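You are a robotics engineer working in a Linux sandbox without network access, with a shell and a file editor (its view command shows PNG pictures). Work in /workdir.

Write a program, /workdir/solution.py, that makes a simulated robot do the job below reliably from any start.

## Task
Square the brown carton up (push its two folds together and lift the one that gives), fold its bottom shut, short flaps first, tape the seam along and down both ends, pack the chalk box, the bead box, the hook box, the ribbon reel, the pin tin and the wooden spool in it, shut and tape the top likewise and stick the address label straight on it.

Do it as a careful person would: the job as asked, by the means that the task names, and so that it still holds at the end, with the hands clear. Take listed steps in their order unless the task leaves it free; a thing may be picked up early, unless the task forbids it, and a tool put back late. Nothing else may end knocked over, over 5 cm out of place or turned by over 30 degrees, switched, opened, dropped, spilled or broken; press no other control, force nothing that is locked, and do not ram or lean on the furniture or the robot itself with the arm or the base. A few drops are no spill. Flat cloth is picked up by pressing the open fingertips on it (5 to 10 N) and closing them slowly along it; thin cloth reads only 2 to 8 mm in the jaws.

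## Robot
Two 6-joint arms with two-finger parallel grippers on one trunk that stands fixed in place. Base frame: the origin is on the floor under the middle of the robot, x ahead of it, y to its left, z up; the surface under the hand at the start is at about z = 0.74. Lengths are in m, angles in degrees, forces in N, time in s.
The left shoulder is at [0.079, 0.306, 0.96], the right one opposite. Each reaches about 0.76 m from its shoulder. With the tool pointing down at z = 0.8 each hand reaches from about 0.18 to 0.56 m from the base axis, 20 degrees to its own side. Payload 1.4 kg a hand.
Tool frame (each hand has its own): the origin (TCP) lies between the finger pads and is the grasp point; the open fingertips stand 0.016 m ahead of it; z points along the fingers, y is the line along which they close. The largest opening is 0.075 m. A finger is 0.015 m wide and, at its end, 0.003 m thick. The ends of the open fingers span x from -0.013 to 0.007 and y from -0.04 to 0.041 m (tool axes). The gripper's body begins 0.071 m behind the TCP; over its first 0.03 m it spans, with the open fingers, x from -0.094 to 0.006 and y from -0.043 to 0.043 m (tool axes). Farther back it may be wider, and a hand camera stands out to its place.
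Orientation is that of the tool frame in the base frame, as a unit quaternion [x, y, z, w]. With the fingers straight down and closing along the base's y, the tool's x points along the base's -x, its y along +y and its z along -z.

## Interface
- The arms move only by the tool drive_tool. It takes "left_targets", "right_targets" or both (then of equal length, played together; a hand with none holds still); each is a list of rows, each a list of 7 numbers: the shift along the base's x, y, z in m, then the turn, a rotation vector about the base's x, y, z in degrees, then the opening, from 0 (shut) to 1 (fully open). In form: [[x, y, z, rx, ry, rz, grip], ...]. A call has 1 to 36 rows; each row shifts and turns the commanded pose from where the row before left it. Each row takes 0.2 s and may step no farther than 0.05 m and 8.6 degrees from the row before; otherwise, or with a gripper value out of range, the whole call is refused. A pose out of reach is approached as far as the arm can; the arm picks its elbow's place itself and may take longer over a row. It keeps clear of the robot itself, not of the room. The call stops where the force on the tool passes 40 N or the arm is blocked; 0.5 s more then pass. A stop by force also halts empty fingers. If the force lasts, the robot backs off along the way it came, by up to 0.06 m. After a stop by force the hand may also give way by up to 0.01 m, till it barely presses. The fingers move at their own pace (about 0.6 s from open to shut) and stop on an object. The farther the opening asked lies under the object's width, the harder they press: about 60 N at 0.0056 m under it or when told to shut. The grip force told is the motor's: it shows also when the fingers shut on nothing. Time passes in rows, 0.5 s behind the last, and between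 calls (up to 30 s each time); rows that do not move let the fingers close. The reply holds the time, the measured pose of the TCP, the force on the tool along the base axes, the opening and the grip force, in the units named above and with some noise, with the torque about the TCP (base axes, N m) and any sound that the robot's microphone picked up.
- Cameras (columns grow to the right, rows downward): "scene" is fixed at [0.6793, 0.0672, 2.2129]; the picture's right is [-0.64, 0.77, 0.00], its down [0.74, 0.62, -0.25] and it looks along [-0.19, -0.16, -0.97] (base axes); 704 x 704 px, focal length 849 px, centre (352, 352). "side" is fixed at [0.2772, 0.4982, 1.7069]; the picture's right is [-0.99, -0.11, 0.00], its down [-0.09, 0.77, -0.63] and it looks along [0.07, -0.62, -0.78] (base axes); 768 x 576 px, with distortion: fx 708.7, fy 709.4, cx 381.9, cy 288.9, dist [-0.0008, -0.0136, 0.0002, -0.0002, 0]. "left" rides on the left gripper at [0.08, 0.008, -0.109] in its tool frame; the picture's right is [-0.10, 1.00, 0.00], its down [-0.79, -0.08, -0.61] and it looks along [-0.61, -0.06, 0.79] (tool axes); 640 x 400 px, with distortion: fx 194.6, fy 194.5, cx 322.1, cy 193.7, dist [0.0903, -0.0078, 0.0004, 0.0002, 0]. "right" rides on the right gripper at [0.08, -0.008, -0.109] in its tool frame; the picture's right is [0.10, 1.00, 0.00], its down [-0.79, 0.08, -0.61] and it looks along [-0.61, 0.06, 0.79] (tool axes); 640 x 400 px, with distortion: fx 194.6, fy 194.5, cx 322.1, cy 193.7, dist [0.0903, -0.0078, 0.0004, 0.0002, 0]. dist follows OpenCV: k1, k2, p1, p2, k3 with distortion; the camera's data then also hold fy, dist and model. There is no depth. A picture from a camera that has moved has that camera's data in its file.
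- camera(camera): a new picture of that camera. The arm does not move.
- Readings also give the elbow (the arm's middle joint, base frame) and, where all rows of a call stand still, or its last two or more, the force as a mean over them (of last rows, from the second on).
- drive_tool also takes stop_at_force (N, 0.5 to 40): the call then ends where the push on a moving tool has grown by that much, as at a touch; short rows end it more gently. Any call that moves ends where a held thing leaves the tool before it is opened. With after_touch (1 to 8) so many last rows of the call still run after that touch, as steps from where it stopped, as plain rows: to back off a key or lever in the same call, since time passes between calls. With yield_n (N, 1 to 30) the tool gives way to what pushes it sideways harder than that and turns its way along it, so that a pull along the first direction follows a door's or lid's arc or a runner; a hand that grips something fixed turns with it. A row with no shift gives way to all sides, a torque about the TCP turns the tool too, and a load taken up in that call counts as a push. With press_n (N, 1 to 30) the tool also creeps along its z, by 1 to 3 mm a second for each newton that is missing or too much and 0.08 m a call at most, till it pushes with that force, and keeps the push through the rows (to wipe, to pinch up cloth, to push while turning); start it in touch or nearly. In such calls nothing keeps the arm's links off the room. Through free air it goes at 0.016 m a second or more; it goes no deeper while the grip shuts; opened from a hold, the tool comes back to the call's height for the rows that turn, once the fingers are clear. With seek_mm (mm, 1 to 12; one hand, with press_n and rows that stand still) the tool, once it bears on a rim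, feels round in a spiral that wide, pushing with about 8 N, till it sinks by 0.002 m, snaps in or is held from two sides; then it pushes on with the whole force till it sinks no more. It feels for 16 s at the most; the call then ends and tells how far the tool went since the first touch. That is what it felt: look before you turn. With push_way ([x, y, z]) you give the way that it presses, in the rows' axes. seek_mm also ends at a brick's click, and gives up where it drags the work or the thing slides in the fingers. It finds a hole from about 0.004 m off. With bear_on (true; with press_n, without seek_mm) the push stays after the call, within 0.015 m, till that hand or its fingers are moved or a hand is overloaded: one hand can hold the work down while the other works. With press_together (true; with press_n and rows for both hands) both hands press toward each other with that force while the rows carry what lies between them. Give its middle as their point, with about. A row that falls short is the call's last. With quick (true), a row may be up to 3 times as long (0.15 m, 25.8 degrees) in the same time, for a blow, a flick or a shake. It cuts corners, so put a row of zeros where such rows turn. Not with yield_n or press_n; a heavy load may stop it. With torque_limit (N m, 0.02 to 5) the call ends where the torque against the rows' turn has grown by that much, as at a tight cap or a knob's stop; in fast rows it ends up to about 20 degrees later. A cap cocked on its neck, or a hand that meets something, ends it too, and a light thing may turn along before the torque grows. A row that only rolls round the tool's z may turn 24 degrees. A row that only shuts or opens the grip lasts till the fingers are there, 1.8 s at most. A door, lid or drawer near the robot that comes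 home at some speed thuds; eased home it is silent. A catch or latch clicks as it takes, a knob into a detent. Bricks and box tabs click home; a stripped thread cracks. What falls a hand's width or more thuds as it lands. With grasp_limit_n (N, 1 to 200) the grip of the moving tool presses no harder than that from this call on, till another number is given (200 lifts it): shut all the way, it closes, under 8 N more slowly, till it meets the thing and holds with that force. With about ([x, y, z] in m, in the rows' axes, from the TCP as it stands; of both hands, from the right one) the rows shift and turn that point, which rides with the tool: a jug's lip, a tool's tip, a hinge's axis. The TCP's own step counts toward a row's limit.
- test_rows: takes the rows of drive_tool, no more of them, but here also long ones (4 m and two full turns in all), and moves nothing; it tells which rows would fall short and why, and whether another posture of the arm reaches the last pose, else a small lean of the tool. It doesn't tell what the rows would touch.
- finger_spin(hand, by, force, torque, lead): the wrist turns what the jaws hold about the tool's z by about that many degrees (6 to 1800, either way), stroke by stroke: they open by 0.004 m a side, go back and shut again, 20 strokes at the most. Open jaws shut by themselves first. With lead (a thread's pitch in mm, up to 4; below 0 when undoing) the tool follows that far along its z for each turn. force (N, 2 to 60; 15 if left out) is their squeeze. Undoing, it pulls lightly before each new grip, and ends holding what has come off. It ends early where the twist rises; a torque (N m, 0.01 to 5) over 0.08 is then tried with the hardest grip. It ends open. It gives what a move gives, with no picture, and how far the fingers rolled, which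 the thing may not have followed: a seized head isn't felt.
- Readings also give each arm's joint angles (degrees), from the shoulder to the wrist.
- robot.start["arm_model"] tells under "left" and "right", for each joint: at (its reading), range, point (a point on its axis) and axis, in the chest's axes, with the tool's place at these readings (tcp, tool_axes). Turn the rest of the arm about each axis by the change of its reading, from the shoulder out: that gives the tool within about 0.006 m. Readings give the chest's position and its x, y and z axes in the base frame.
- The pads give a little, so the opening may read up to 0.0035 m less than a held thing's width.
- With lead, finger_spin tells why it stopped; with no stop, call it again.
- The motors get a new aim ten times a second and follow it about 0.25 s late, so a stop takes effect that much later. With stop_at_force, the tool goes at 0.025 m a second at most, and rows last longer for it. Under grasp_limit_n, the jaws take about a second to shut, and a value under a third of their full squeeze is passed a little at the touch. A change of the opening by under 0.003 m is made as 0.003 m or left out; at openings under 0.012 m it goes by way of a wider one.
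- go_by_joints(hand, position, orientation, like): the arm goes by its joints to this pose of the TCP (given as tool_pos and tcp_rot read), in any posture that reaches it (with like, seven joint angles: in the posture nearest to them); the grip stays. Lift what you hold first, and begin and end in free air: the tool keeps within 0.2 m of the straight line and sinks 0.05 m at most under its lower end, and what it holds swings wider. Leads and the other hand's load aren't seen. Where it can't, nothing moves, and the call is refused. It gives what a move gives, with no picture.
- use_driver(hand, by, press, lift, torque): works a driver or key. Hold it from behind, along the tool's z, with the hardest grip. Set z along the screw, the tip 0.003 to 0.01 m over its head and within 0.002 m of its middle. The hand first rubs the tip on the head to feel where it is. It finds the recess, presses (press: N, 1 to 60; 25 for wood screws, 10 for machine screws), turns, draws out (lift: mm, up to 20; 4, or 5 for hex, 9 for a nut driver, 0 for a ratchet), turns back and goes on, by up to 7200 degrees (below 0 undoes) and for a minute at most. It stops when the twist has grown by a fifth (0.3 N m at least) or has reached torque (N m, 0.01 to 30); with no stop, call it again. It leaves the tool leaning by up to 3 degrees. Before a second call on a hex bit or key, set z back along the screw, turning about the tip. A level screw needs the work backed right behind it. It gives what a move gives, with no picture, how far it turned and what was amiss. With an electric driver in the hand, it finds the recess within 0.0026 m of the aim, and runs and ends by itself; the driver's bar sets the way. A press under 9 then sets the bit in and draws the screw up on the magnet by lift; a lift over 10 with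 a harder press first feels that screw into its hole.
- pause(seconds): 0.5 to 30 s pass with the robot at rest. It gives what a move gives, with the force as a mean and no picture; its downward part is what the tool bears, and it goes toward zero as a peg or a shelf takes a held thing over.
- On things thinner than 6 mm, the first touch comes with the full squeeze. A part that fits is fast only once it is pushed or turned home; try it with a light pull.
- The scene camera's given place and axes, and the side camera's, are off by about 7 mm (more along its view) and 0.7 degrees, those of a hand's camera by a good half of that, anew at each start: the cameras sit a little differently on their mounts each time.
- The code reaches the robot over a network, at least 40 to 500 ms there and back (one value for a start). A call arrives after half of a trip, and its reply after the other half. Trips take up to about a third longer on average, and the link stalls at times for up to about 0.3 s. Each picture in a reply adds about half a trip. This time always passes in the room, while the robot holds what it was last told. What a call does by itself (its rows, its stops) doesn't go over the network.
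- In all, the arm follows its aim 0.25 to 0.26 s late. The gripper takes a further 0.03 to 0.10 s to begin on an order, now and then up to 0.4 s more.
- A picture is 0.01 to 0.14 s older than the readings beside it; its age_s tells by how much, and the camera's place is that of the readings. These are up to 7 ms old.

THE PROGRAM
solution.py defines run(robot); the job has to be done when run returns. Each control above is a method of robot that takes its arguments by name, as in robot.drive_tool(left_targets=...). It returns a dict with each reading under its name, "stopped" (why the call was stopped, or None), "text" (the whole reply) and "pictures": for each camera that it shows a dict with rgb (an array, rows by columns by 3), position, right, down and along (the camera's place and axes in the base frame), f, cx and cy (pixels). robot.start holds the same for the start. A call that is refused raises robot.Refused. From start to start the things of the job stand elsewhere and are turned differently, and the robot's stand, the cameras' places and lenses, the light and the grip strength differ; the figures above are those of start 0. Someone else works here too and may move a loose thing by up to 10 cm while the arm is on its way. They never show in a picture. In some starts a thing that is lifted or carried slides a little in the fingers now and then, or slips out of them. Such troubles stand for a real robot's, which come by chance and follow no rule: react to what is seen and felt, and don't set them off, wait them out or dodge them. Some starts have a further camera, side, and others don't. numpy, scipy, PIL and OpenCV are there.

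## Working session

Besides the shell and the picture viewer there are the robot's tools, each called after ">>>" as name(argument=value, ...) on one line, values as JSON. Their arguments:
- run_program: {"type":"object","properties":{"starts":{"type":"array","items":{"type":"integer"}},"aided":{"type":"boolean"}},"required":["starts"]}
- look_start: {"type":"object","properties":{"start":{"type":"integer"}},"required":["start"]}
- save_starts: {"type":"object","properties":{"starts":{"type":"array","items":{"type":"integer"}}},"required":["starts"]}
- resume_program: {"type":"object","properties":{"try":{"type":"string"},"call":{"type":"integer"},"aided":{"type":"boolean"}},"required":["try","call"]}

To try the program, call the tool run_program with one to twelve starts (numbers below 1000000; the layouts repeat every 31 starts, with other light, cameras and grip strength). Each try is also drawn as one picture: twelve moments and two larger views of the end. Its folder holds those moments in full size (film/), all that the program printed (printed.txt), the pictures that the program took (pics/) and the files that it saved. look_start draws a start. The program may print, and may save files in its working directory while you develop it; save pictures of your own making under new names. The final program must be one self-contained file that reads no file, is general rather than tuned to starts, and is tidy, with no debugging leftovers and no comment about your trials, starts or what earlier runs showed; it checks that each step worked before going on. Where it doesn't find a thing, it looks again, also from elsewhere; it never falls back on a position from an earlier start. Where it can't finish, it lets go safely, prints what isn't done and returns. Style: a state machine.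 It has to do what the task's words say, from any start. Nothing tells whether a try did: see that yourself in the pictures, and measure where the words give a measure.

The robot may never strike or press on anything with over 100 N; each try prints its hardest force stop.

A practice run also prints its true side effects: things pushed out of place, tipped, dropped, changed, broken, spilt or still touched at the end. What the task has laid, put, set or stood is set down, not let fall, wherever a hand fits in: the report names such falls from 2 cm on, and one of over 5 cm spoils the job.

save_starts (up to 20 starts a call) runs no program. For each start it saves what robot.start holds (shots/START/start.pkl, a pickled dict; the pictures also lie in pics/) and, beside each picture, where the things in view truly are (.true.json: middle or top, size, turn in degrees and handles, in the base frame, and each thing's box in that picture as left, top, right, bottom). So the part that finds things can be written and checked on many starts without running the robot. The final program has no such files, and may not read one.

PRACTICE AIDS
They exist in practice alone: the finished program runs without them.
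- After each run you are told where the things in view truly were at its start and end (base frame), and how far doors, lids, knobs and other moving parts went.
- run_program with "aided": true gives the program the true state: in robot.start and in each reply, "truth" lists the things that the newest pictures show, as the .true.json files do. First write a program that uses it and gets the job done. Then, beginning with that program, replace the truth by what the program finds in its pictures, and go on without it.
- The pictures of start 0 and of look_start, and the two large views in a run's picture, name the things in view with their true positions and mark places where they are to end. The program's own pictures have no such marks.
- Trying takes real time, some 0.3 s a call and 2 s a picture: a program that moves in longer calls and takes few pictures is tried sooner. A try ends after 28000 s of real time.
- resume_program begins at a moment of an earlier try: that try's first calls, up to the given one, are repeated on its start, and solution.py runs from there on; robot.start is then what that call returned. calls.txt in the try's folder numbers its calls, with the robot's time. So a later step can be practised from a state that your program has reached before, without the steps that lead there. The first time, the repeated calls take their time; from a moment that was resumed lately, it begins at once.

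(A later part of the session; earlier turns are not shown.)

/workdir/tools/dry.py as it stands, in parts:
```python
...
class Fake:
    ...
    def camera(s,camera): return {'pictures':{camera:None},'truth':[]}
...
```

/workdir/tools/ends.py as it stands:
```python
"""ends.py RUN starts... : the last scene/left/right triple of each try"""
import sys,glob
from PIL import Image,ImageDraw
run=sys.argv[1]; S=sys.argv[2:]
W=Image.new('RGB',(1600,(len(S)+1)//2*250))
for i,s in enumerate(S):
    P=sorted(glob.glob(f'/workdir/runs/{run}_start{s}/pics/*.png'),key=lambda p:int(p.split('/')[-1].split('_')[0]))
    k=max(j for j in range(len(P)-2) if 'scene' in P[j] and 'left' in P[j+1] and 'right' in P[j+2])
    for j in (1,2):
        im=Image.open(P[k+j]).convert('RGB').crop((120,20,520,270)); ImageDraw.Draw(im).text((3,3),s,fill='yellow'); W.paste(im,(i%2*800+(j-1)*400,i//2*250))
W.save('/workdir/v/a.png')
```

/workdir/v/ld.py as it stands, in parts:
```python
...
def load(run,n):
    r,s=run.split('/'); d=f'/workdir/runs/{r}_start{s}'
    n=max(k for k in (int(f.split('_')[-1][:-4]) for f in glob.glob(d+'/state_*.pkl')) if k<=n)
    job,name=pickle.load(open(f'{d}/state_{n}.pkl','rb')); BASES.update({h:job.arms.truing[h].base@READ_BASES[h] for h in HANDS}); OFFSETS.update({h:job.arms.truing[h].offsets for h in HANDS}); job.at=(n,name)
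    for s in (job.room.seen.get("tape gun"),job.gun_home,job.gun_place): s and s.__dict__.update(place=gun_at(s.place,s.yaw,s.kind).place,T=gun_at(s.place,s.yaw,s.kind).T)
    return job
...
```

```bash
cd /workdir && sed -n 2262,2338p solution.py; sed -n 2570,2729p solution.py; cat tools/build.py tools/exp.sh tools/sol.sh tools/dr.sh
```

```text
        return True


def roughly(view, C):
    """The carton moved and turned on the table to where the view is brownest."""
    grid = np.array([(x, y, 0) for x in (-0.9, 0, 0.9) for y in (-0.8, 0.8)])
    P = np.vstack([apply(b.T, grid * b.half) for b in C.blocks()])
    shifts = np.array([(x, y, 0) for x in np.arange(-12, 13) * 0.0125 for y in np.arange(-12, 13) * 0.0125])
    brown, found = view.brown(), []
    for yaw in range(-40, 41, 8):
        M = about(C.middle, rz(yaw))
        Q = apply(M, P) + shifts[:, None]
        score = np.where(view.shows(Q.reshape(-1, 3)).reshape(Q.shape[:2]), view.read(brown, view.pixels(Q)), 0.6).mean(axis=1)
        score -= 0.1 * np.linalg.norm(shifts, axis=1) + 0.0003 * abs(yaw)
        found.append((score.max(), shifted(M, shifts[score.argmax()])))
    return C.but(max(found, key=lambda f: f[0])[1] @ C.T)


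# ---------------------------------------------------------------- keeping track of things

SURE = {'flat carton': 0.35, 'rod block': 0.45, 'sheet': 0.55, 'label': 0.72, 'tape gun': 0.7}
LEAST_MARGIN = 0.5


def loose(place=0.008, yaw=3.0, skew=0.0, short=0.0, long=0.0, tilt=0.0):
    """How far the carton's pose and shape may be from what is thought."""
    return vec(place, place, 0.002 * tilt, tilt, tilt, yaw, skew, short, short, long, long) + 1e-6


def agree(a, b):
    """Whether two sightings are of a thing that lies the same way in the same place."""
    return math.dist(a.place[:2], b.place[:2]) < 0.016 and abs(a.yaw - b.yaw) < 12 and alike(a.kind, b.kind)


def likelihood(seen):
    return seen.score - 0.08 * (seen.kind in LEANING)


class Bench:
    """What the robot knows of the bench and the carton, and how it finds that out."""

    def __init__(self, robot):
        self.arms = Arms(robot)
        self.eyes = Eyes(robot, self.arms)
        self.room = Room()
        self.carton = self.hold = self.gun_place = self.held = self.label = None
        self.slippery, self.bumps, self.fallen, self.packed = [], [], set(), {}
        self.least, self.across, self.fumbles = LEAST_MARGIN, 0.0, 0

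    def required(self, plan, what):
        """The option of a plan that has margin enough. Each time that one has not, a little less is asked for."""
        margin, option = plan
        if margin < self.least:
            self.least = max(self.least - 2.5, -9)
            raise Trouble('there is no room to ' + what)
        return option

    def around(self, *without):
        """All that a travelling arm has to keep clear of."""
        return self.room.blocks(*without) + (self.carton.blocks() if self.carton else [])

    def park(self, hands=HANDS):
        for hand in sorted(hands, key=lambda h: -self.arms.pose(h)[2, 3]):
            self.arms.park(hand, self.around())

    def go(self, hand, T, opening=None, blocks=None, **options):
        """Takes a hand to T; the other one, if it is idle and in the way, makes room."""
        goal = arm_balls(hand, reach(hand, T), self.arms.shape(hand))
        if arms_gap(goal, self.arms.balls(other(hand))) < 0.1:
            self.park([other(hand)])
        self.arms.travel(hand, T, self.around() if blocks is None else blocks, opening, **options)

    def go_both(self, poses, opening):
        goals = {h: arm_balls(h, reach(h, poses[h]), hand_balls(opening)) for h in HANDS}
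        for hand in sorted(HANDS, key=lambda h: -min(arms_gap(goals[h], self.arms.balls(other(h))), 0.1)):
            self.arms.travel(hand, poses[hand], self.around(), opening)

        arms.shift('right', 0.03 * C.e + 0.03 * UP)
        arms.line('left', T, shifted(T, 0.025 * C.w + 0.012 * UP), step=0.008)

    def pinch(self, hand, force):
        self.arms.grip(hand, 0, grasp_limit_n=force)
        if not 0.0008 < self.arms.width(hand) < 0.008:
            raise Trouble('the fingers missed the flap')

    def let_go(self, hand, opening=0.03, back=0.045):
        self.arms.grip(hand, opening)
        self.arms.line(hand, backed(self.arms.cmd[hand], back))

    def raise_up(self, goal):
        """Takes the carton by its far flap and stands it at the goal, squared."""
        arms, C = self.arms, self.carton
        goal = before_shearing(goal)
        option = self.required(plan_raising(C, goal, self.room.blocks()), 'stand the carton up')
        self.go('right', backed(raising(C, goal, *option)[0][1], 0.04), 0.036)
        steps = raising(self.unmoved(loose(0.004, 1.5, 2, 1, 2)), goal, *option)
        path = [T for _, T in steps]
        arms.line('right', *path[:2], step=0.01)
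        arms.line('right', path[2], step=0.01, opening=0.022)
        self.pinch('right', 30)
        arms.line('right', *path[3:], step=0.012)
        leaning = steps[-1][0]
        self.carton = leaning.but(skew=90 if C.sealed else 78)
        self.carton = self.carton.but(shifted(leaning.T, leaning.hinge('F')[0] - self.carton.hinge('F')[0]))
        for _ in range(0 if C.sealed else 4):
            C = self.locate(loose(0.008, 3, 8, 1, 3, 2), ['left'], ['right'])
            if abs(C.skew - 90) < 2:
                break
            shear = -(WIDTH * C.g @ C.e + math.copysign(0.002, C.g @ C.e)) * heading(C.yaw)
            T = on_far_flap(leaning, 74, option[1])
            leaning = leaning.but(shifted(leaning.T, shear))
            arms.line('right', shifted(T, -0.008 * C.f), shifted(T, shear - 0.008 * C.f), on_far_flap(leaning, 79, option[1]), step=0.008)
            self.carton = C.but(skew=90)
        arms.line('right', set_down(leaning, option[1]), step=0.005, opening=0.0125 * C.sealed)
        self.carton = upright(self.carton.middle + 0.015 * leaning.f, self.carton.yaw, C.sealed, **C.flaps)
        self.let_go('right', back=0.036)

    def clamp_ends(self, place, plans):
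        """Takes the standing carton between two fingertips. Returns the commands for holding it elsewhere."""
        def at(C, lift, force=CLAMP_FORCE, out=0.0):
            return self.clamped(ends(C, place, out, lift), plans, force)

        self.go_both(at(self.carton, 0, 0, 0.02), 0)
        C = self.unmoved(loose(0.004, 1.5, 1))
        self.arms.both(at(C, 0, 0), at(C, 0), step=0.005)
        return at

    def carry(self, goal):
        """Shifts the carton to the goal when it lies or its upper end is shut."""
        plans = self.required(plan_carry(self.carton, goal, self.room.blocks()), 'shift the carton')
        at, C = self.clamp_ends(HANDLE, plans), self.carton
        self.arms.both(*[at(C.but(blend(C.T, goal.T, s)), 0.004) for s in (0, 0.25, 0.5, 0.75, 1)], step=0.006)
        C = self.carton = C.but(goal.T)
        self.arms.both(at(C, 0), at(C, 0, 0), at(C, 0.01, 0, 0.02), step=0.008)

    def drag(self, hand, T, way, force):
        """Presses the fingertips on a thing at T and draws it along."""
        self.go(hand, shifted(T, 0.035 * UP), 0)
        pushes = [(shifted(T, share * way), force * (0.4 * min(5 * share, 1) * unit(way) - UP)) for share in (0, 0.2, 1)]
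        self.arms.line(hand, T, *[loaded(hand, P, [(push, apply(P, TIP))]) for P, push in pushes], step=0.007)
        self.arms.line(hand, shifted(T, way), shifted(T, way + 0.035 * UP), step=0.012)

    def shift_carton(self, goal):
        """Takes the standing carton to the goal or part of the way: between two fingertips, by a long flap or under one fingertip."""
        C, blocks = self.carton, self.room.blocks()
        bends = [(k, BEND[k] if C.flaps[k] > 10 else -1) for k in 'FN' if C.flaps[k] < 70]

        def means():
            for part in (C.but(blend(C.T, goal.T, share)) for share in (1, 0.5, 0.25)):
                if min(C.flaps.values()) > 28:
                    yield plan_carry(C, part, blocks)[0], functools.partial(self.carry, part)
                for bend in bends:
                    yield plan_bend(C, *bend, blocks, part)[0], functools.partial(self.bend, *bend, part)
            if not bends:
                margin, option = plan_carton_drag(C, goal, self.room, blocks)
                yield margin, functools.partial(self.drag, *option, 12)

        self.required(best(means(), lambda plan: plan[:1], LEAST_MARGIN), 'shift the carton')[1]()
        self.locate(loose(0.012, 4, 1.5, 3, 6))

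    def swing_over(self):
        """Lifts the carton by two points off its middle, so that it swings onto its side, and lays it down."""
        plans = self.required(plan_swing(self.carton, self.room.blocks(), self.slippery), 'turn the carton over')
        at, C = self.clamp_ends(PIVOT, plans), self.carton
        self.arms.both(at(C, 0.028), step=0.005)
        leaning = C.but(about(near_foot(C) + (WIDTH + 2 * BOARD) * C.f, turn(C.e, -12)) @ C.T)
        if self.locate(loose(0.004, 1.5, tilt=2), (), HANDS, [C, leaning]).f[2] > -0.08:
            self.slippery += plans.values()
            self.arms.both(at(C, 0.028, 0, 0.02), step=0.008)
            raise Trouble('the fingertips slide on the carton')
        farther, past, nearer = (C.but(shifted(C.T, ahead * C.f)) for ahead in (0.045, -0.02, -0.04))
        self.carton = turned_over(C)
        self.arms.both(at(C, SWING_HEIGHT), at(farther, 0.08), at(farther, 0.059), at(past, 0.054), at(nearer, 0.043), step=0.005)
        self.arms.both(at(nearer, 0.043, 0), at(nearer, 0.05, 0, 0.025), step=0.008)

    def bend(self, k, angle, goal=None):
        """Pinches a flap, draws the carton by it to the goal, if any, and bends it on its crease.

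        The hand bears down on an empty carton, which would else tip over rather than bend."""
        arms, C = self.arms, self.carton
        hold = self.required(plan_bend(C, k, angle, self.room.blocks(), goal), 'bend a flap')
        hand = hold[0]
        self.go(hand, backed(bent(C, k, flap_hold(C, k, *hold), C.flaps[k]), 0.045), 0.035)
        C = self.unmoved(loose(0.004, 1.5, 1.5, 3, 3))
        arms.line(hand, bent(C, k, flap_hold(C, k, *hold), C.flaps[k]), step=0.012)
        self.pinch(hand, 40 if k in 'LR' else 60)
        lift = 0.005 if k in 'LR' else 0.002
        arms.shift(hand, lift * UP)
        C = C.but(goal.T) if goal else C
        foot = C.hinge(k)[0] + WIDTH * C.hinge(k)[1] - SIDE[hand] * 0.06 * C.e

        def arc(a, b, lift, force=0.0):
            poses = [shifted(bent(C, k, flap_hold(C, k, *hold), x), lift * UP) for x in np.linspace(a, b, int(abs(b - a) / 6) + 2)]
            return [loaded(hand, T, [(-force * UP, foot)]) for T in poses]

        trial = min(angle, C.flaps[k] + 24)
        arms.line(hand, *arc(C.flaps[k], trial, lift), step=0.008)
        if arms.pose(hand)[2, 3] - arms.cmd[hand][2, 3] > 0.016:
            arms.line(hand, *arc(trial, C.flaps[k], 0), step=0.008)
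            self.carton = C
            raise Trouble('a flap jams')
        arms.line(hand, *arc(trial, angle, lift, 3.5 * (angle > 60 and not C.sealed)), step=0.008)
        arms.line(hand, *arc(angle, 0.53 * angle, 0), step=0.008)
        self.carton = C.but(**{k: 0.48 * angle})
        self.let_go(hand, 0.028)

    def press_short_flaps(self):
        """Presses both short flaps down into the carton, each against the other."""
        arms, C = self.arms, self.carton
        plans = self.required(plan_press(C, self.room.blocks()), 'press the short flaps')

        def poses(angles, force, up=0.0):
            spots = {h: pressing(C, h, plans[h], a) for h, a in zip(HANDS, angles)}
            return {h: loaded(h, shifted(T, up * UP), [(force * push, point)]) for h, (T, point, push) in spots.items()}

        self.go_both(poses([C.flaps[k] - 22 for k in 'LR'], 0), 0)
        C = self.unmoved(loose(0.004, 1.5, 1.5, 4, 2))
        start = vec(C.flaps['L'], C.flaps['R'])
        arms.both(poses(start - 5, 0), *[poses(a, 3.5) for a in np.linspace(start + 5, (PRESS, PRESS), 14)], step=0.007)
        arms.both(*[poses((a, a), 3.5) for a in (112, 96, 80)], poses((65, 65), 0), poses((55, 55), 0, 0.06), step=0.012)
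        self.carton = C.but(L=69, R=69)

    def squeeze(self, k):
        """Overbends a short flap that is nearly down by squeezing it toward its wall."""
        arms = self.arms
        option = self.required(plan_squeeze(self.carton, k, self.room.blocks()), 'crease a short flap')
        hand = option[0]
        self.go(hand, astride(self.carton, k, option, 0.05, -0.05), 0.07)
        C = self.unmoved(loose(0.004, 1.5, 1.5, 4, 2))
        above = astride(C, k, option, 0.05, -0.036)
        arms.line(hand, above, grasp_limit_n=45)
        arms.settle(hand, above)
        arms.shift(hand, -0.046 * UP, step=0.008)
        miss = arms.tip(hand) - apply(astride(C, k, option, 0.05, 0.01), TIP)
        if miss[2] > 0.007 or np.linalg.norm(miss) > 0.014:
            arms.line(hand, above, step=0.01)
            raise Trouble('the fingers do not get astride the wall')
"""concatenates src into a self-contained file"""
import ast,sys,re
CHAIN='kin body carton vision calib find room plan motion eyes job1 job2 job3 job4 job5 job'.split()
DEV={'TRACE','PEEK','CHECKPOINT','BLAME'}
out=[open('/workdir/src/head.txt').read().rstrip('\n')]
for m in CHAIN:
    s=open(f'/workdir/src/{m}.py').read(); L=s.split('\n'); drop=set()
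    for n in ast.walk(ast.parse(s)):
        dev=isinstance(n,ast.Expr) and isinstance(n.value,ast.Call) and getattr(n.value.func,'id','') in DEV
        dev|=isinstance(n,ast.FunctionDef) and n.name in DEV
        dev|=isinstance(n,ast.ImportFrom) and n.module in CHAIN
        if dev: drop|=set(range(n.lineno-1,n.end_lineno))
    out.append('\n'.join(l for i,l in enumerate(L) if i not in drop and not l.endswith('# dev')).strip('\n'))
s=out[0]+'\n\n'+'\n\n\n'.join(out[1:])+'\n'
s=re.sub(r'\n{4,}','\n\n\n',s)
ast.parse(s)
assert not re.search('|'.join(DEV),s)
dest=sys.argv[1] if len(sys.argv)>1 else '/workdir/v/built.py'
open(dest,'w').write(s)
# unused names
T=ast.parse(s); import collections
use=collections.Counter(n.id for n in ast.walk(T) if isinstance(n,ast.Name) and isinstance(n.ctx,ast.Load))+collections.Counter(n.attr for n in ast.walk(T) if isinstance(n,ast.Attribute) and isinstance(n.ctx,ast.Load))
for n in ast.walk(T):
    if isinstance(n,(ast.FunctionDef,ast.ClassDef)) and not use[n.name] and not n.name.startswith('__'): print('unused def',n.name)
    if isinstance(n,ast.Attribute) and isinstance(n.ctx,ast.Store) and not use[n.attr]: print('unused attr',n.attr)
    if isinstance(n,ast.FunctionDef):
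        u={x.id for x in ast.walk(n) if isinstance(x,ast.Name) and isinstance(x.ctx,ast.Load)}
        for x in {x.id for x in ast.walk(n) if isinstance(x,ast.Name) and isinstance(x.ctx,ast.Store)}|{a.arg for a in n.args.args}:
            if x not in u and x not in('_','self'): print('unused in',n.name,x)
for n in T.body:
    if isinstance(n,ast.Assign):
        for x in ast.walk(n.targets[0]):
            if isinstance(x,ast.Name) and not use[x.id]: print('unused const',x.id)
print(dest,s.count('\n'),'lines; longest',max(map(len,s.split('\n'))))
#!/bin/bash
# exp.sh resume module : solution stub that runs src/<module>.f
cat > /workdir/solution.py <<E
import sys; sys.path.insert(0,'/workdir/src')
def run(robot):
    import harness,$2; harness.main(robot,'$1',$2.f)
E
#!/bin/bash
# sol.sh [resume] [state] [stop state]
q(){ if [ -z "$1" -o "$1" = - ]; then echo None; else echo "'$1'"; fi; }
cat > /workdir/solution.py <<X
import sys; sys.path.insert(0,'/workdir/src')
def run(robot):
    import harness; harness.main(robot,$(q $1),$(q $2),lambda job,name: name==$(q $3))
X
#!/bin/bash
# dr.sh seed layouts... : dry runs, prints only those with remarks
export OMP_NUM_THREADS=1 OPENBLAS_NUM_THREADS=1; s=$1; shift; L=(${@:-$(seq 0 30)}); A=(); B=()
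for i in ${!L[@]}; do if ((i%2)); then A+=(${L[i]}); else B+=(${L[i]}); fi; done
python3 /workdir/v/dry.py $s ${A[@]} > /tmp/d0.txt 2>&1 & python3 /workdir/v/dry.py $s ${B[@]} > /tmp/d1.txt 2>&1; wait
cat /tmp/d0.txt /tmp/d1.txt | grep -v "lifts[0-9]*  | Done" | sed 's/there is no room to/NR/g; s/required:[0-9]*<req:[0-9]*<//g; s/Trouble in //g' | cut -c1-330
```

View /workdir/runs/129_start199/film.png

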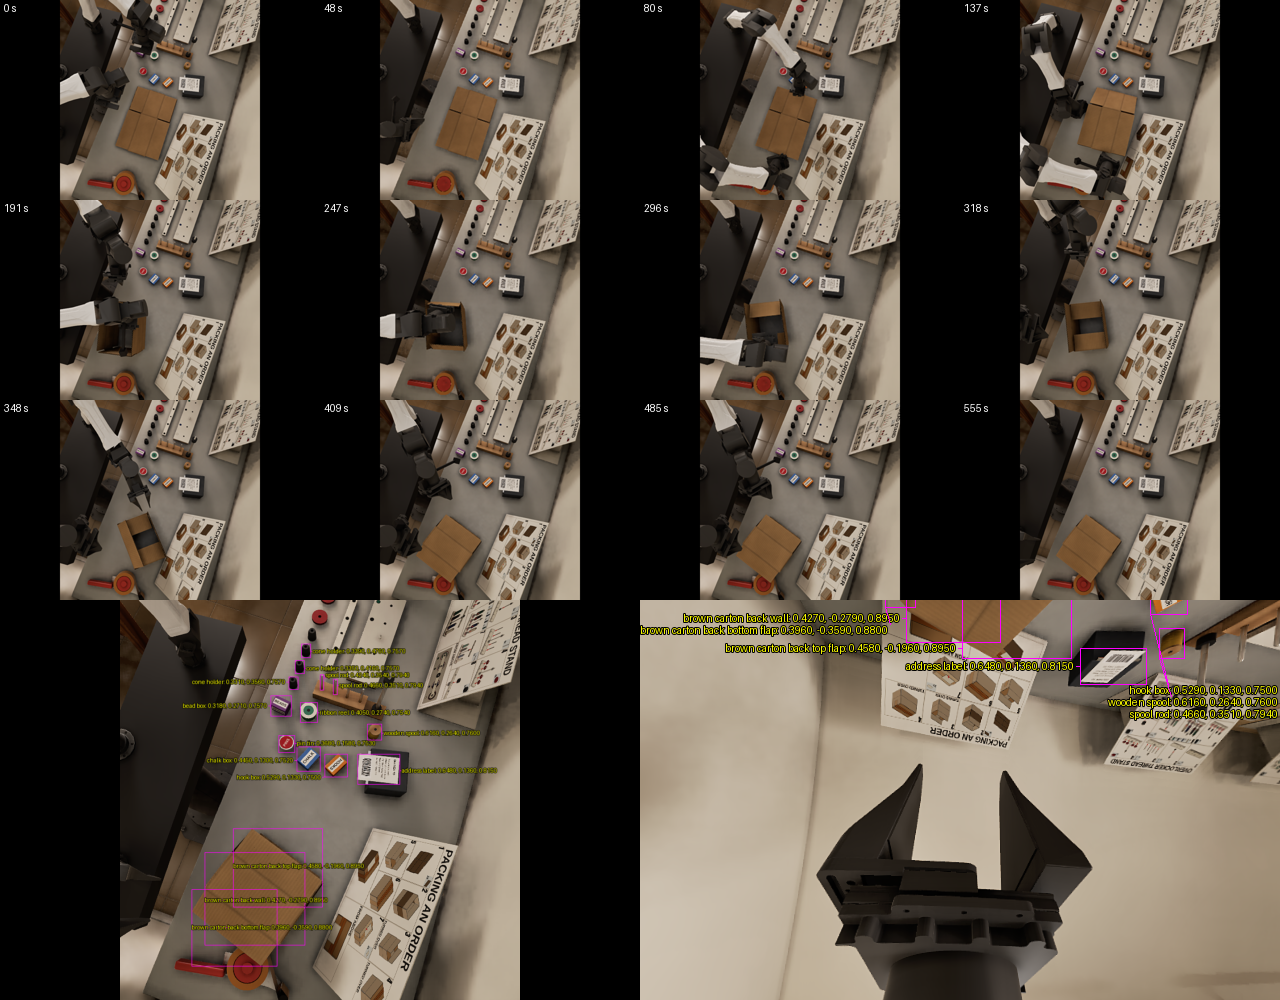

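```bash
cd /workdir && python3 - <<'X'
import json,numpy as np
from PIL import Image,ImageDraw
d='/workdir/runs/129_start199/pics/'
W=Image.new('RGB',(1400,5*320))
for i,n in enumerate((261,265,277,286,293)):
    c=json.load(open(d+f'{n}_scene.json')); v=np.array([0.42,-0.2,0.85])-c['position']
    u=c['cx']+c['f']*(v@c['right'])/(v@c['along']); w=c['cy']+c['f']*(v@c['down'])/(v@c['along']); r=0.27*c['f']/(v@c['along'])
    ims=[Image.open(d+f'{n}_scene.png').convert('RGB').crop((int(u-r),int(w-r),int(u+r),int(w+r))).resize((320,320),Image.LANCZOS),
         Image.open(d+f'{n+1}_left.png').convert('RGB').resize((512,320)),Image.open(d+f'{n+2}_right.png').convert('RGB').resize((512,320))]
    x=0
    for im in ims:
        im=Image.fromarray((255*(np.asarray(im)/255)**0.7).astype('uint8')); ImageDraw.Draw(im).text((3,3),str(n),fill='red'); W.paste(im,(x,i*320)); x+=im.width
W.save('v/a.png')
X
sed -n 232,290p runs/129_start199/calls.txt | awk '{printf "%s:%s:%s ", $1,$2,substr($4,1,1)}'; echo; cat src/harness.py; python3 tools/build.py && cmp v/built.py solution.py && echo built same
```

```text
232:344.2:d 233:344.3:c 234:344.5:c 235:344.7:c 236:347.6:d 237:347.8:c 238:348.0:c 239:348.2:c 240:350.0:d 241:351.2:d 242:352.2:d 243:354.0:d 244:357.4:d 245:360.1:d 246:361.3:d 247:362.5:d 248:364.6:d 249:364.7:c 250:364.9:c 251:365.0:c 252:366.9:d 253:368.4:d 254:370.8:d 255:375.2:d 256:379.4:d 257:382.1:d 258:382.2:c 259:382.3:c 260:382.5:c 261:383.5:c 262:384.6:c 263:387.9:d 264:390.6:d 265:390.7:c 266:390.9:c 267:391.0:c 268:392.9:d 269:393.9:d 270:394.7:d 271:396.9:d 272:399.6:d 273:402.2:d 274:403.2:d 275:404.4:d 276:406.8:d 277:409.2:d 278:409.3:c 279:409.6:c 280:409.8:c 281:412.4:d 282:413.8:d 283:416.3:d 284:420.7:d 285:424.9:d 286:427.4:d 287:427.5:c 288:427.7:c 289:427.8:c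 290:431.6:d 
"""dev harness: counts calls, checkpoints, logs fits against the truth"""
import sys,pickle,time,traceback,builtins,os,resource
sys.path.insert(0,'/workdir/src')
import job as J, vision, find
from job import *
np.set_printoptions(suppress=True,linewidth=200)
class Spy:
    def __init__(s,robot,n=0): s.r=robot; s.n=n; s.start=robot.start; s.Refused=robot.Refused; s.truth={}; s.fresh={}; s.t=0; s.pics=0
    def __getattr__(s,k):
        if k.startswith('__') or k=='r': raise AttributeError(k)
        def call(**kw):
            r=getattr(s.r,k)(**kw); s.n+=1; s.t=r.get('time_s',s.t)
            if k=='camera':
                s.pics+=1; new={t['name'].replace('brown carton','C'):t for t in r.get('truth') or []}; s.truth.update(new); s.fresh.update(new); s.lastpic=(s.pics,kw['camera'])
                r['pictures'][kw['camera']]['id']=s.pics
            else:
                pickle.dump((s.n,k,kw,{a:b for a,b in r.items() if a not in('pictures','truth','text')}),open('calls.pkl','ab'))
                s.fresh={}; f=sys._getframe(1); w=[]
                while f and len(w)<12: w.append('%s:%d'%(f.f_code.co_name,f.f_lineno)) if 'job' in f.f_code.co_filename else None; f=f.f_back
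                extra=[l for l in r['text'].split('\n') if not l.startswith(('left_','right_','time','chest')) and 'joints allow' not in l]
                open('log.txt','a').write('%d t%.0f %s %s %s\n'%(s.n,s.t,'<'.join(w[:2]),' '.join('%s%d %s F%s w%.4f'%(h[0].upper(),len(kw[h+'_targets']),r[h+'_tool_pos'],r[h+'_force'],r[h+'_grip_width']) for h in HANDS if h+'_targets' in kw),' '.join(extra)[:200]))
            return r
        return call
    def __reduce__(s): return (int,())
def short(k): return k[2:].replace(' flap','').replace(' bottom','B').replace(' top','T').replace('front','f').replace('back','b').replace('left','l').replace('right','r')
def told(spy,C=None):
    t=spy.fresh; o=[]
    if 'C' in t:
        c=t['C']; o.append('%s y%s t%s'%(np.round((C.T[:3,3]+(WIDTH*C.g+BOARD/2*C.f if C.sealed else -BOARD/2*C.f)-c['centre'])*1000).astype(int) if C else c['centre'],c.get('yaw'),c.get('tilt')))
    w=[x['now'] if 'back' not in k else 180-x['now'] for k,x in t.items() if 'wall' in k and 'now' in x]
    if w: o.append('sk%.0f'%w[0])
    o+=['%s%.0f'%(short(k),x['now']) for k,x in sorted(t.items()) if 'flap' in k and abs(x['now'])>0.9]
    return ' '.join(o)
def main(robot,resume=None,state=None,stop=None):
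    real=builtins.print
    def quiet(*a,**k):
        t=' '.join(map(str,a)); open('trace.txt','a').write(t+'\n')
        if t.startswith(('Trouble','Done','Not done','While','CRASH')): real(('@%d '%SPY.n+t.replace('Trouble in ',''))[:700 if t[0]=='C' else 110])
        if t.startswith('END'): real(t[:40])
    builtins.print=quiet
    if resume:
        run,n=resume.split('/'); import glob
        job,name=pickle.load(open(glob.glob(f'/workdir/runs/{run}*/state_{n}.pkl')[0],'rb')); spy=Spy(robot,int(n)); job.arms.robot=job.eyes.robot=spy; BASES.update({h:job.arms.truing[h].base@READ_BASES[h] for h in HANDS}); OFFSETS.update({h:job.arms.truing[h].offsets for h in HANDS})
    else: spy=Spy(robot); job=Job(spy); name='survey'
    builtins.SPY=spy
    for k,v in dict(slippery=[],packed=[],held=None,label=None,labelled=False,guesses=[],seams=1,relays=0).items(): job.__dict__.setdefault(k,v)
    job.__dict__.setdefault('fallen',set()); job.__dict__.setdefault('bumps',[]); job.__dict__.setdefault('least',0.5); job.__dict__.setdefault('slips',0)
    if isinstance(job.packed,list): job.packed={n:slot_blocks(n,SLOTS[n]) for n in job.packed}
    for n,s in [*job.room.seen.items(),('tape gun',job.gun_home)]: s and s.__dict__.setdefault('kind',n)
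    job.troubles=(Trouble,robot.Refused)
    for s in (job.room.seen.get('tape gun'),job.gun_home,job.gun_place): s and s.__dict__.update(place=gun_at(s.place,s.yaw,s.kind).place,T=gun_at(s.place,s.yaw,s.kind).T)
    builtins.BLAME=lambda: print('   at call',spy.n,'<'.join('%s:%d'%(f.name,f.lineno) for f in traceback.extract_tb(sys.exc_info()[2])[:0:-1]))
    class Done(BaseException): pass
    def check(job,st):
        tr=job.troubles; job.troubles=None; pickle.dump((job,st.__name__),open('state_%d.pkl'%spy.n,'wb')); job.troubles=tr; print('==',st.__name__,'call',spy.n,'t%.0f'%spy.t,'cpu%.0f'%time.process_time())
        if stop and stop(job,st.__name__): raise Done
    builtins.CHECKPOINT=check
    def peek(job,cam='scene'):
        spy.camera(camera=cam); g=spy.fresh.get('red tape gun'); x=''
        if g and job.hold is not None:
            G=job.arms.pose('right')@inv(job.hold); x='gun err(uvw) %s y%s t%s | est y%.0f t%.0f'%(np.round((apply(inv(G),g['centre'])-(.0937,.0165,0))*1000).astype(int),g.get('yaw'),g.get('tilt'),azimuth(G[:3,0]),math.degrees(math.acos(G[2,2])))
        print('  peek@%d'%spy.n,told(spy,job.carton),x)
    builtins.PEEK=peek
    vi=View.__init__
    def vinit(s,p): vi(s,p); s.id=p.get('id')
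    View.__init__=vinit
    fi=Fit.__init__
    def finit(s,shape,spread,views,*a):
        fi(s,shape,spread,views,*a); C=s.shape
        pickle.dump((spy.n,shape,spread,[(v.id,v.T,v.hidden,v.spread,v.pivot) for v in views],C,s.moves,dict(spy.fresh)),open('fits.pkl','ab'))
        if spread[0]>1e-5: print('  fit@%d %s (%.3f %.3f %.0f) sk%.0f %s sup%.2f n%d |'%(spy.n,''.join(v.camera[0] for v in views),*C.middle[:2],C.yaw,C.skew,' '.join('%s%.0f'%kv for kv in C.flaps.items() if abs(kv[1])>0.9),s.support,s.found),told(spy,C))
    Fit.__init__=finit
    import job1
    cal=job1.calibrate
    def cal2(S,m): r=cal(S,m); print('  cal',np.round(r[2]).astype(int),np.round(twist(r[1],m),3)); return r
    job1.calibrate=cal2
    se=find.search
    def search2(view,name,*a,**k):
        S=se(view,name,*a,**k); base=next((n for n in ITEMS if name.startswith(n)),name); t=spy.truth.get({'label':'address label','stuck label':'address label','hanging label':'address label','tape gun':'red tape gun'}.get(name,base))
        e=t and np.round((S.place-(vec(*t['centre'])+(rz(t['yaw'])@vec(-.0937,-.0165,0) if name=='tape gun' else 0)))[:2]*1000).astype(int)
        pickle.dump((spy.n,name,a[:4],k,(view.id,view.T,view.hidden,view.spread,view.pivot),S,t),open('finds.pkl','ab'))
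        if name!=base and S.score<0.55: pass
        elif S.score<0.7 and name!='rod block' or view.camera!='scene' or (t and np.abs(e).max()>5 and name!='rod block'): print('  see@%d'%spy.n,name,view.camera,'%.2f'%S.score,e,t and STENCILS[name].period and round(wrap(S.yaw-t["yaw"],min(180,STENCILS[name].period))))
        return S
    for m in list(sys.modules.values()):
        if getattr(m,'search',None) is se: m.search=search2
    try: job.run(getattr(job,state or name) if not callable(state) else type(job.run)(state,job))
    except Done: pass
    except Exception:
        print('CRASH',''.join(traceback.format_exc().splitlines(True)[-7:]))
    for c in ('scene','left','right'): spy.camera(camera=c)
    print('END call',spy.n,'t%.0f'%spy.t,'cpu%.0f'%time.process_time(),'mem%d'%(resource.getrusage(0).ru_maxrss/1024),told(spy))
/workdir/v/built.py 3429 lines; longest 161
built same
```

View /workdir/v/a.png

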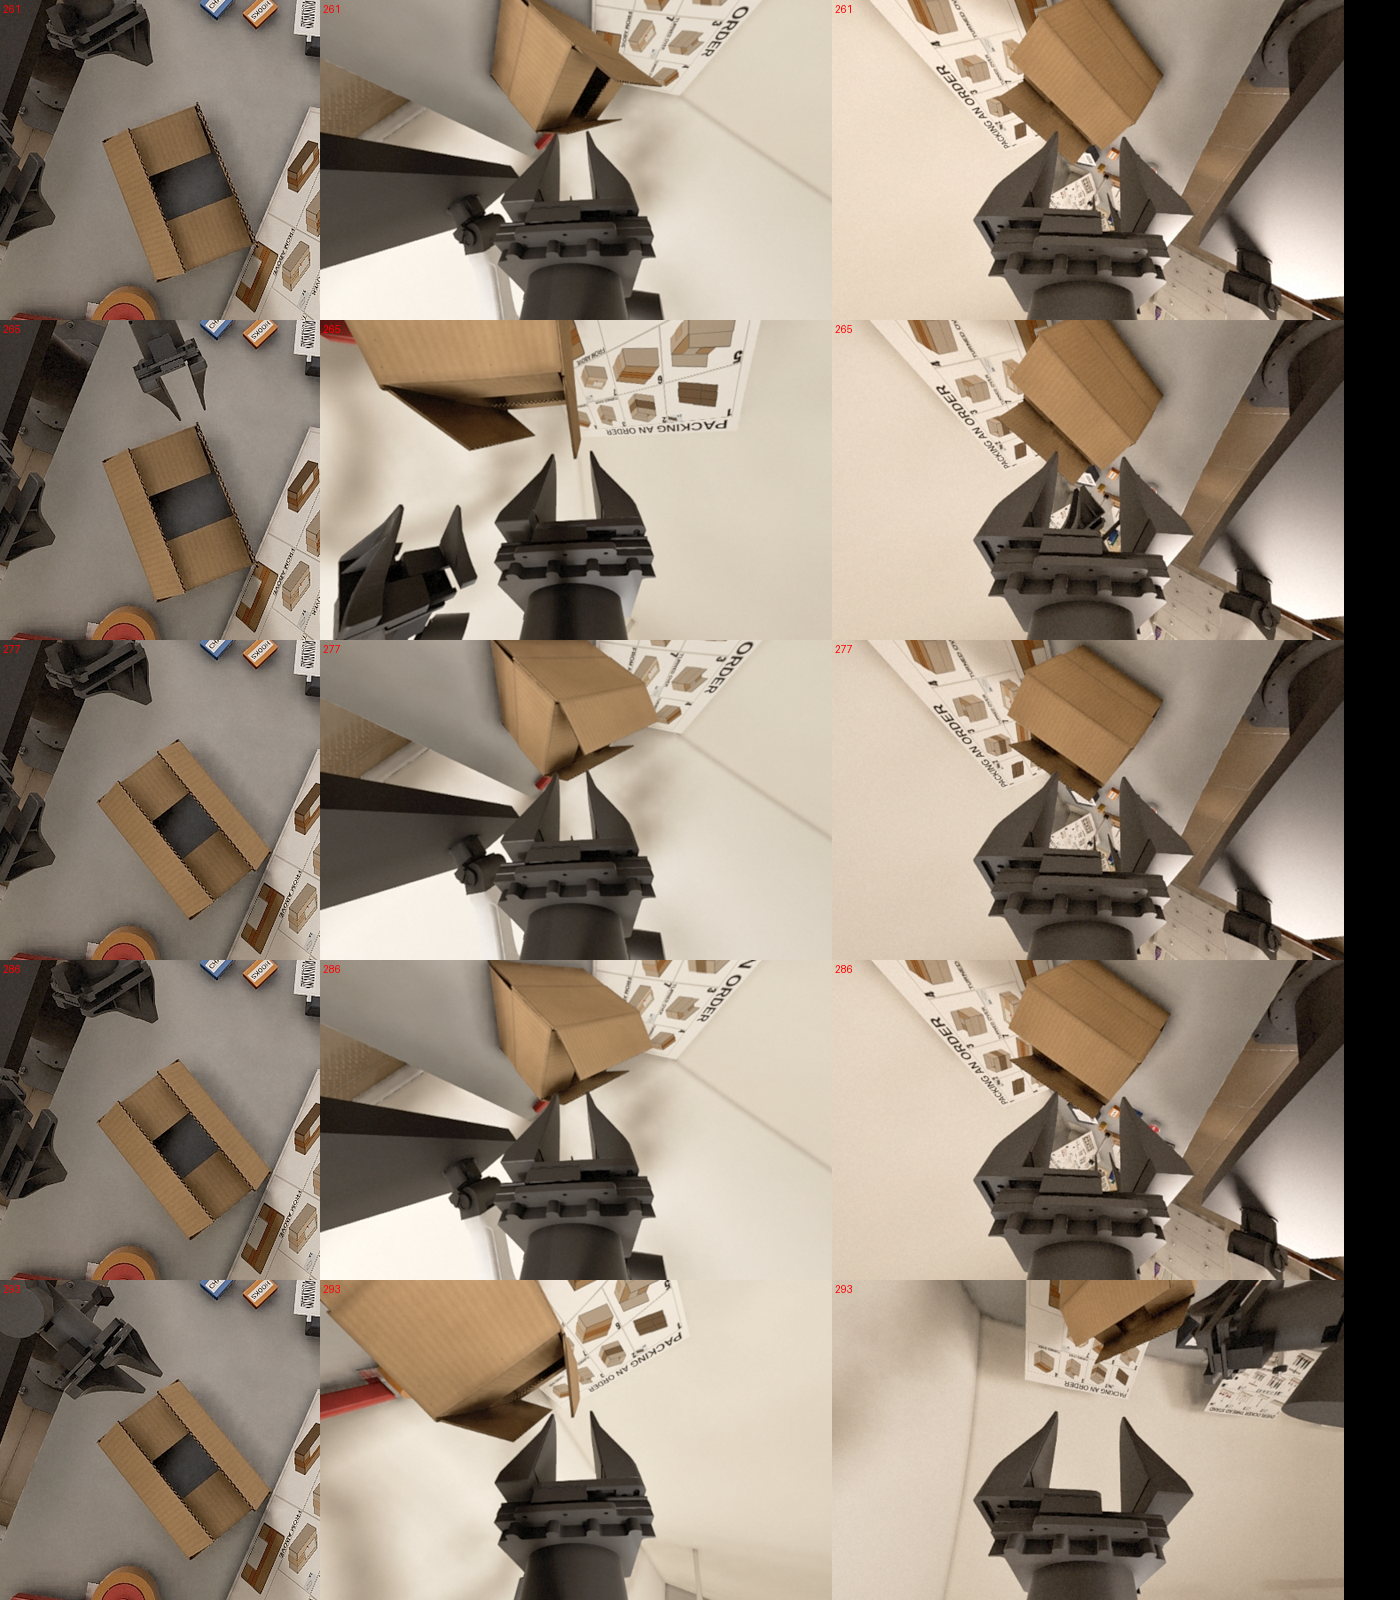

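```bash
cd /workdir && cp -r src bak/src126
cat > solution.py <<'X'
def run(robot):
    print(robot.start['text'])
    for c in ('scene', 'left', 'right'):
        r = robot.camera(camera=c)
    for t in robot.camera(camera='scene')['truth']:
        if 'carton' in t['name']:
            print({k: t[k] for k in ('name', 'centre', 'yaw', 'tilt', 'now') if k in t})
X
python3 tools/ends.py 129 197 198 200 201 202 203 204
```

```text
(no output)
```

>>> resume_program(try="129_start199", call=244, aided=true)

```text
start 199: the program ran to its end; ended at 358 s after 4 calls; force stops 0; side effects: np carton back bottom is still touched; np carton front bottom is still touched; picture: runs/130_start199/film.png
truly, at the start (base frame, m): brown carton middle [0.478, -0.051, 0.742], turned -93.0 degrees; chalk box middle [0.445, 0.13, 0.752], turned 64.0 degrees; brown carton inside top [0.433, -0.048, 0.818], turned -93.0 degrees; bead box middle [0.318, 0.271, 0.757], turned -11.0 degrees; hook box middle [0.529, 0.133, 0.75], turned -121.0 degrees; ribbon reel middle [0.405, 0.274, 0.754], turned -13.0 degrees; pin tin middle [0.368, 0.158, 0.753], turned 74.0 degrees; wooden spool middle [0.616, 0.264, 0.76], turned 104.0 degrees; address label middle [0.648, 0.136, 0.815], turned -81.0 degrees; spool rod middle [0.424, 0.354, 0.794], turned -94.0 degrees; cone holder middle [0.331, 0.356, 0.757], turned -94.0 degrees; spool rod middle [0.466, 0.351, 0.794], turned -94.0 degrees; brown carton front bottom flap middle [0.389, -0.046, 0.742], turned to 0.0 degrees (shut 90.0, open 0.0); brown carton left bottom flap middle [0.395, -0.011, 0.748], turned to 0.0 degrees (shut 90.0, open 0.0); spool rod middle [0.508, 0.348, 0.794], turned -94.0 degrees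; cone holder middle [0.335, 0.416, 0.757], turned -94.0 degrees
truly, at the end (base frame, m): brown carton middle [0.456, -0.278, 0.869], turned -56.0 degrees; chalk box middle [0.445, 0.13, 0.752], turned 64.0 degrees; brown carton inside top [0.479, -0.239, 0.945], turned -56.0 degrees; bead box middle [0.318, 0.271, 0.757], turned -11.0 degrees; hook box middle [0.529, 0.133, 0.75], turned -121.0 degrees; ribbon reel middle [0.405, 0.274, 0.754], turned -13.0 degrees; pin tin middle [0.368, 0.158, 0.753], turned 74.0 degrees; wooden spool middle [0.616, 0.264, 0.76], turned 104.0 degrees; address label middle [0.648, 0.136, 0.815], turned -81.0 degrees; brown carton left bottom flap middle [0.437, -0.182, 0.93], turned to 88.0 degrees (shut 90.0, open 0.0); brown carton left wall middle [0.444, -0.145, 0.882], turned to 88.3 degrees (shut 90.0, open 0.0); brown carton back bottom flap middle [0.494, -0.219, 0.995], turned to 52.1 degrees (shut 90.0, open 0.0); brown carton front bottom flap middle [0.428, -0.273, 0.947], turned to 42.3 degrees (shut 90.0, open 0.0); brown carton back wall middle [0.554, -0.192, 0.95], turned to 91.7 degrees (shut 90.0, open 0.0); brown carton right bottom flap middle [0.519, -0.3, 0.967], turned to 88.4 degrees (shut 90.0, open 0.0); brown carton left top flap middle [0.494, -0.137, 0.813], turned to 5.0 degrees (shut 90.0, open 0.0)
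truly, parts that move: brown carton front bottom flap turns from 90 (shut) to 0 (open) degrees: 0 at the start, -4.9 to 82.4 on the way, 42.3 at the end; brown carton left bottom flap turns from 90 (shut) to 0 (open) degrees: 0 at the start, -0.6 to 167 on the way, 88 at the end; brown carton left wall turns from 90 (shut) to 0 (open) degrees: 2 at the start, 2 to 89.9 on the way, 88.3 at the end; brown carton back bottom flap turns from 90 (shut) to 0 (open) degrees: 0 at the start, -1.8 to 52.1 on the way, 52.1 at the end; brown carton back wall turns from 90 (shut) to 0 (open) degrees: 178 at the start, 90.1 to 178 on the way, 91.7 at the end; brown carton left top flap turns from 90 (shut) to 0 (open) degrees: 0 at the start, 0 to 5.2 on the way, 5 at the end; brown carton front top flap turns from 90 (shut) to 0 (open) degrees: 0 at the start, 0 to 0.4 on the way, 0.4 at the end; brown carton back top flap turns from 90 (shut) to 0 (open) degrees: 0 at the start, -1.3 to 1.6 on the way, 1.2 at the end
time_s: 357.4
left_tool_pos: [0.4207, -0.1544, 0.9762]
left_tcp_rot: [0.54, 0.335, 0.283, 0.719]
left_force: [-3.6, -2.3, 12.7]
left_torque: [-0.93, 0.29, -0.15]
left_grip_width: 0.0027
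left_grasp_force: 54.1
left_joint angles: [62.6, 47.8, 0.0, 108.8, -78.9, 115.4, -85.0]
left_elbow: [0.1591, 0.109, 1.137]
right_tool_pos: [0.3265, -0.2729, 1.0715]
right_tcp_rot: [-0.556, 0.774, -0.125, 0.276]
right_force: [0.0, -0.5, -0.3]
right_torque: [-0.01, 0.0, -0.03]
right_grip_width: 0.0595
right_grasp_force: 0.0
right_joint angles: [15.1, -25.2, 0.0, 110.2, 59.9, 92.1, -56.9]
right_elbow: [-0.0291, -0.3241, 1.1988]
left joints allow a turn about the tool's z of: [30.0, -200.0]
chest position: [-0.0002, 0.0001, 0.9599]
chest axes: [[1.0, 0.0, 0.0002], [0.0, 1.0, 0.0], [-0.0002, 0.0, 1.0]]
{'name': 'brown carton', 'centre': [0.456, -0.278, 0.869], 'yaw': -56.0, 'tilt': 59}
{'name': 'brown carton inside', 'yaw': -56.0}
{'name': 'brown carton left bottom flap', 'centre': [0.437, -0.182, 0.93], 'now': 88.0}
{'name': 'brown carton left wall', 'centre': [0.444, -0.145, 0.882], 'now': 88.3}
{'name': 'brown carton back bottom flap', 'centre': [0.494, -0.219, 0.995], 'now': 52.1}
{'name': 'brown carton front bottom flap', 'centre': [0.428, -0.273, 0.947], 'now': 42.3}
{'name': 'brown carton back wall', 'centre': [0.554, -0.192, 0.95], 'now': 91.7}
{'name': 'brown carton right bottom flap', 'centre': [0.519, -0.3, 0.967], 'now': 88.4}
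{'name': 'brown carton left top flap', 'centre': [0.494, -0.137, 0.813], 'now': 5.0}
```

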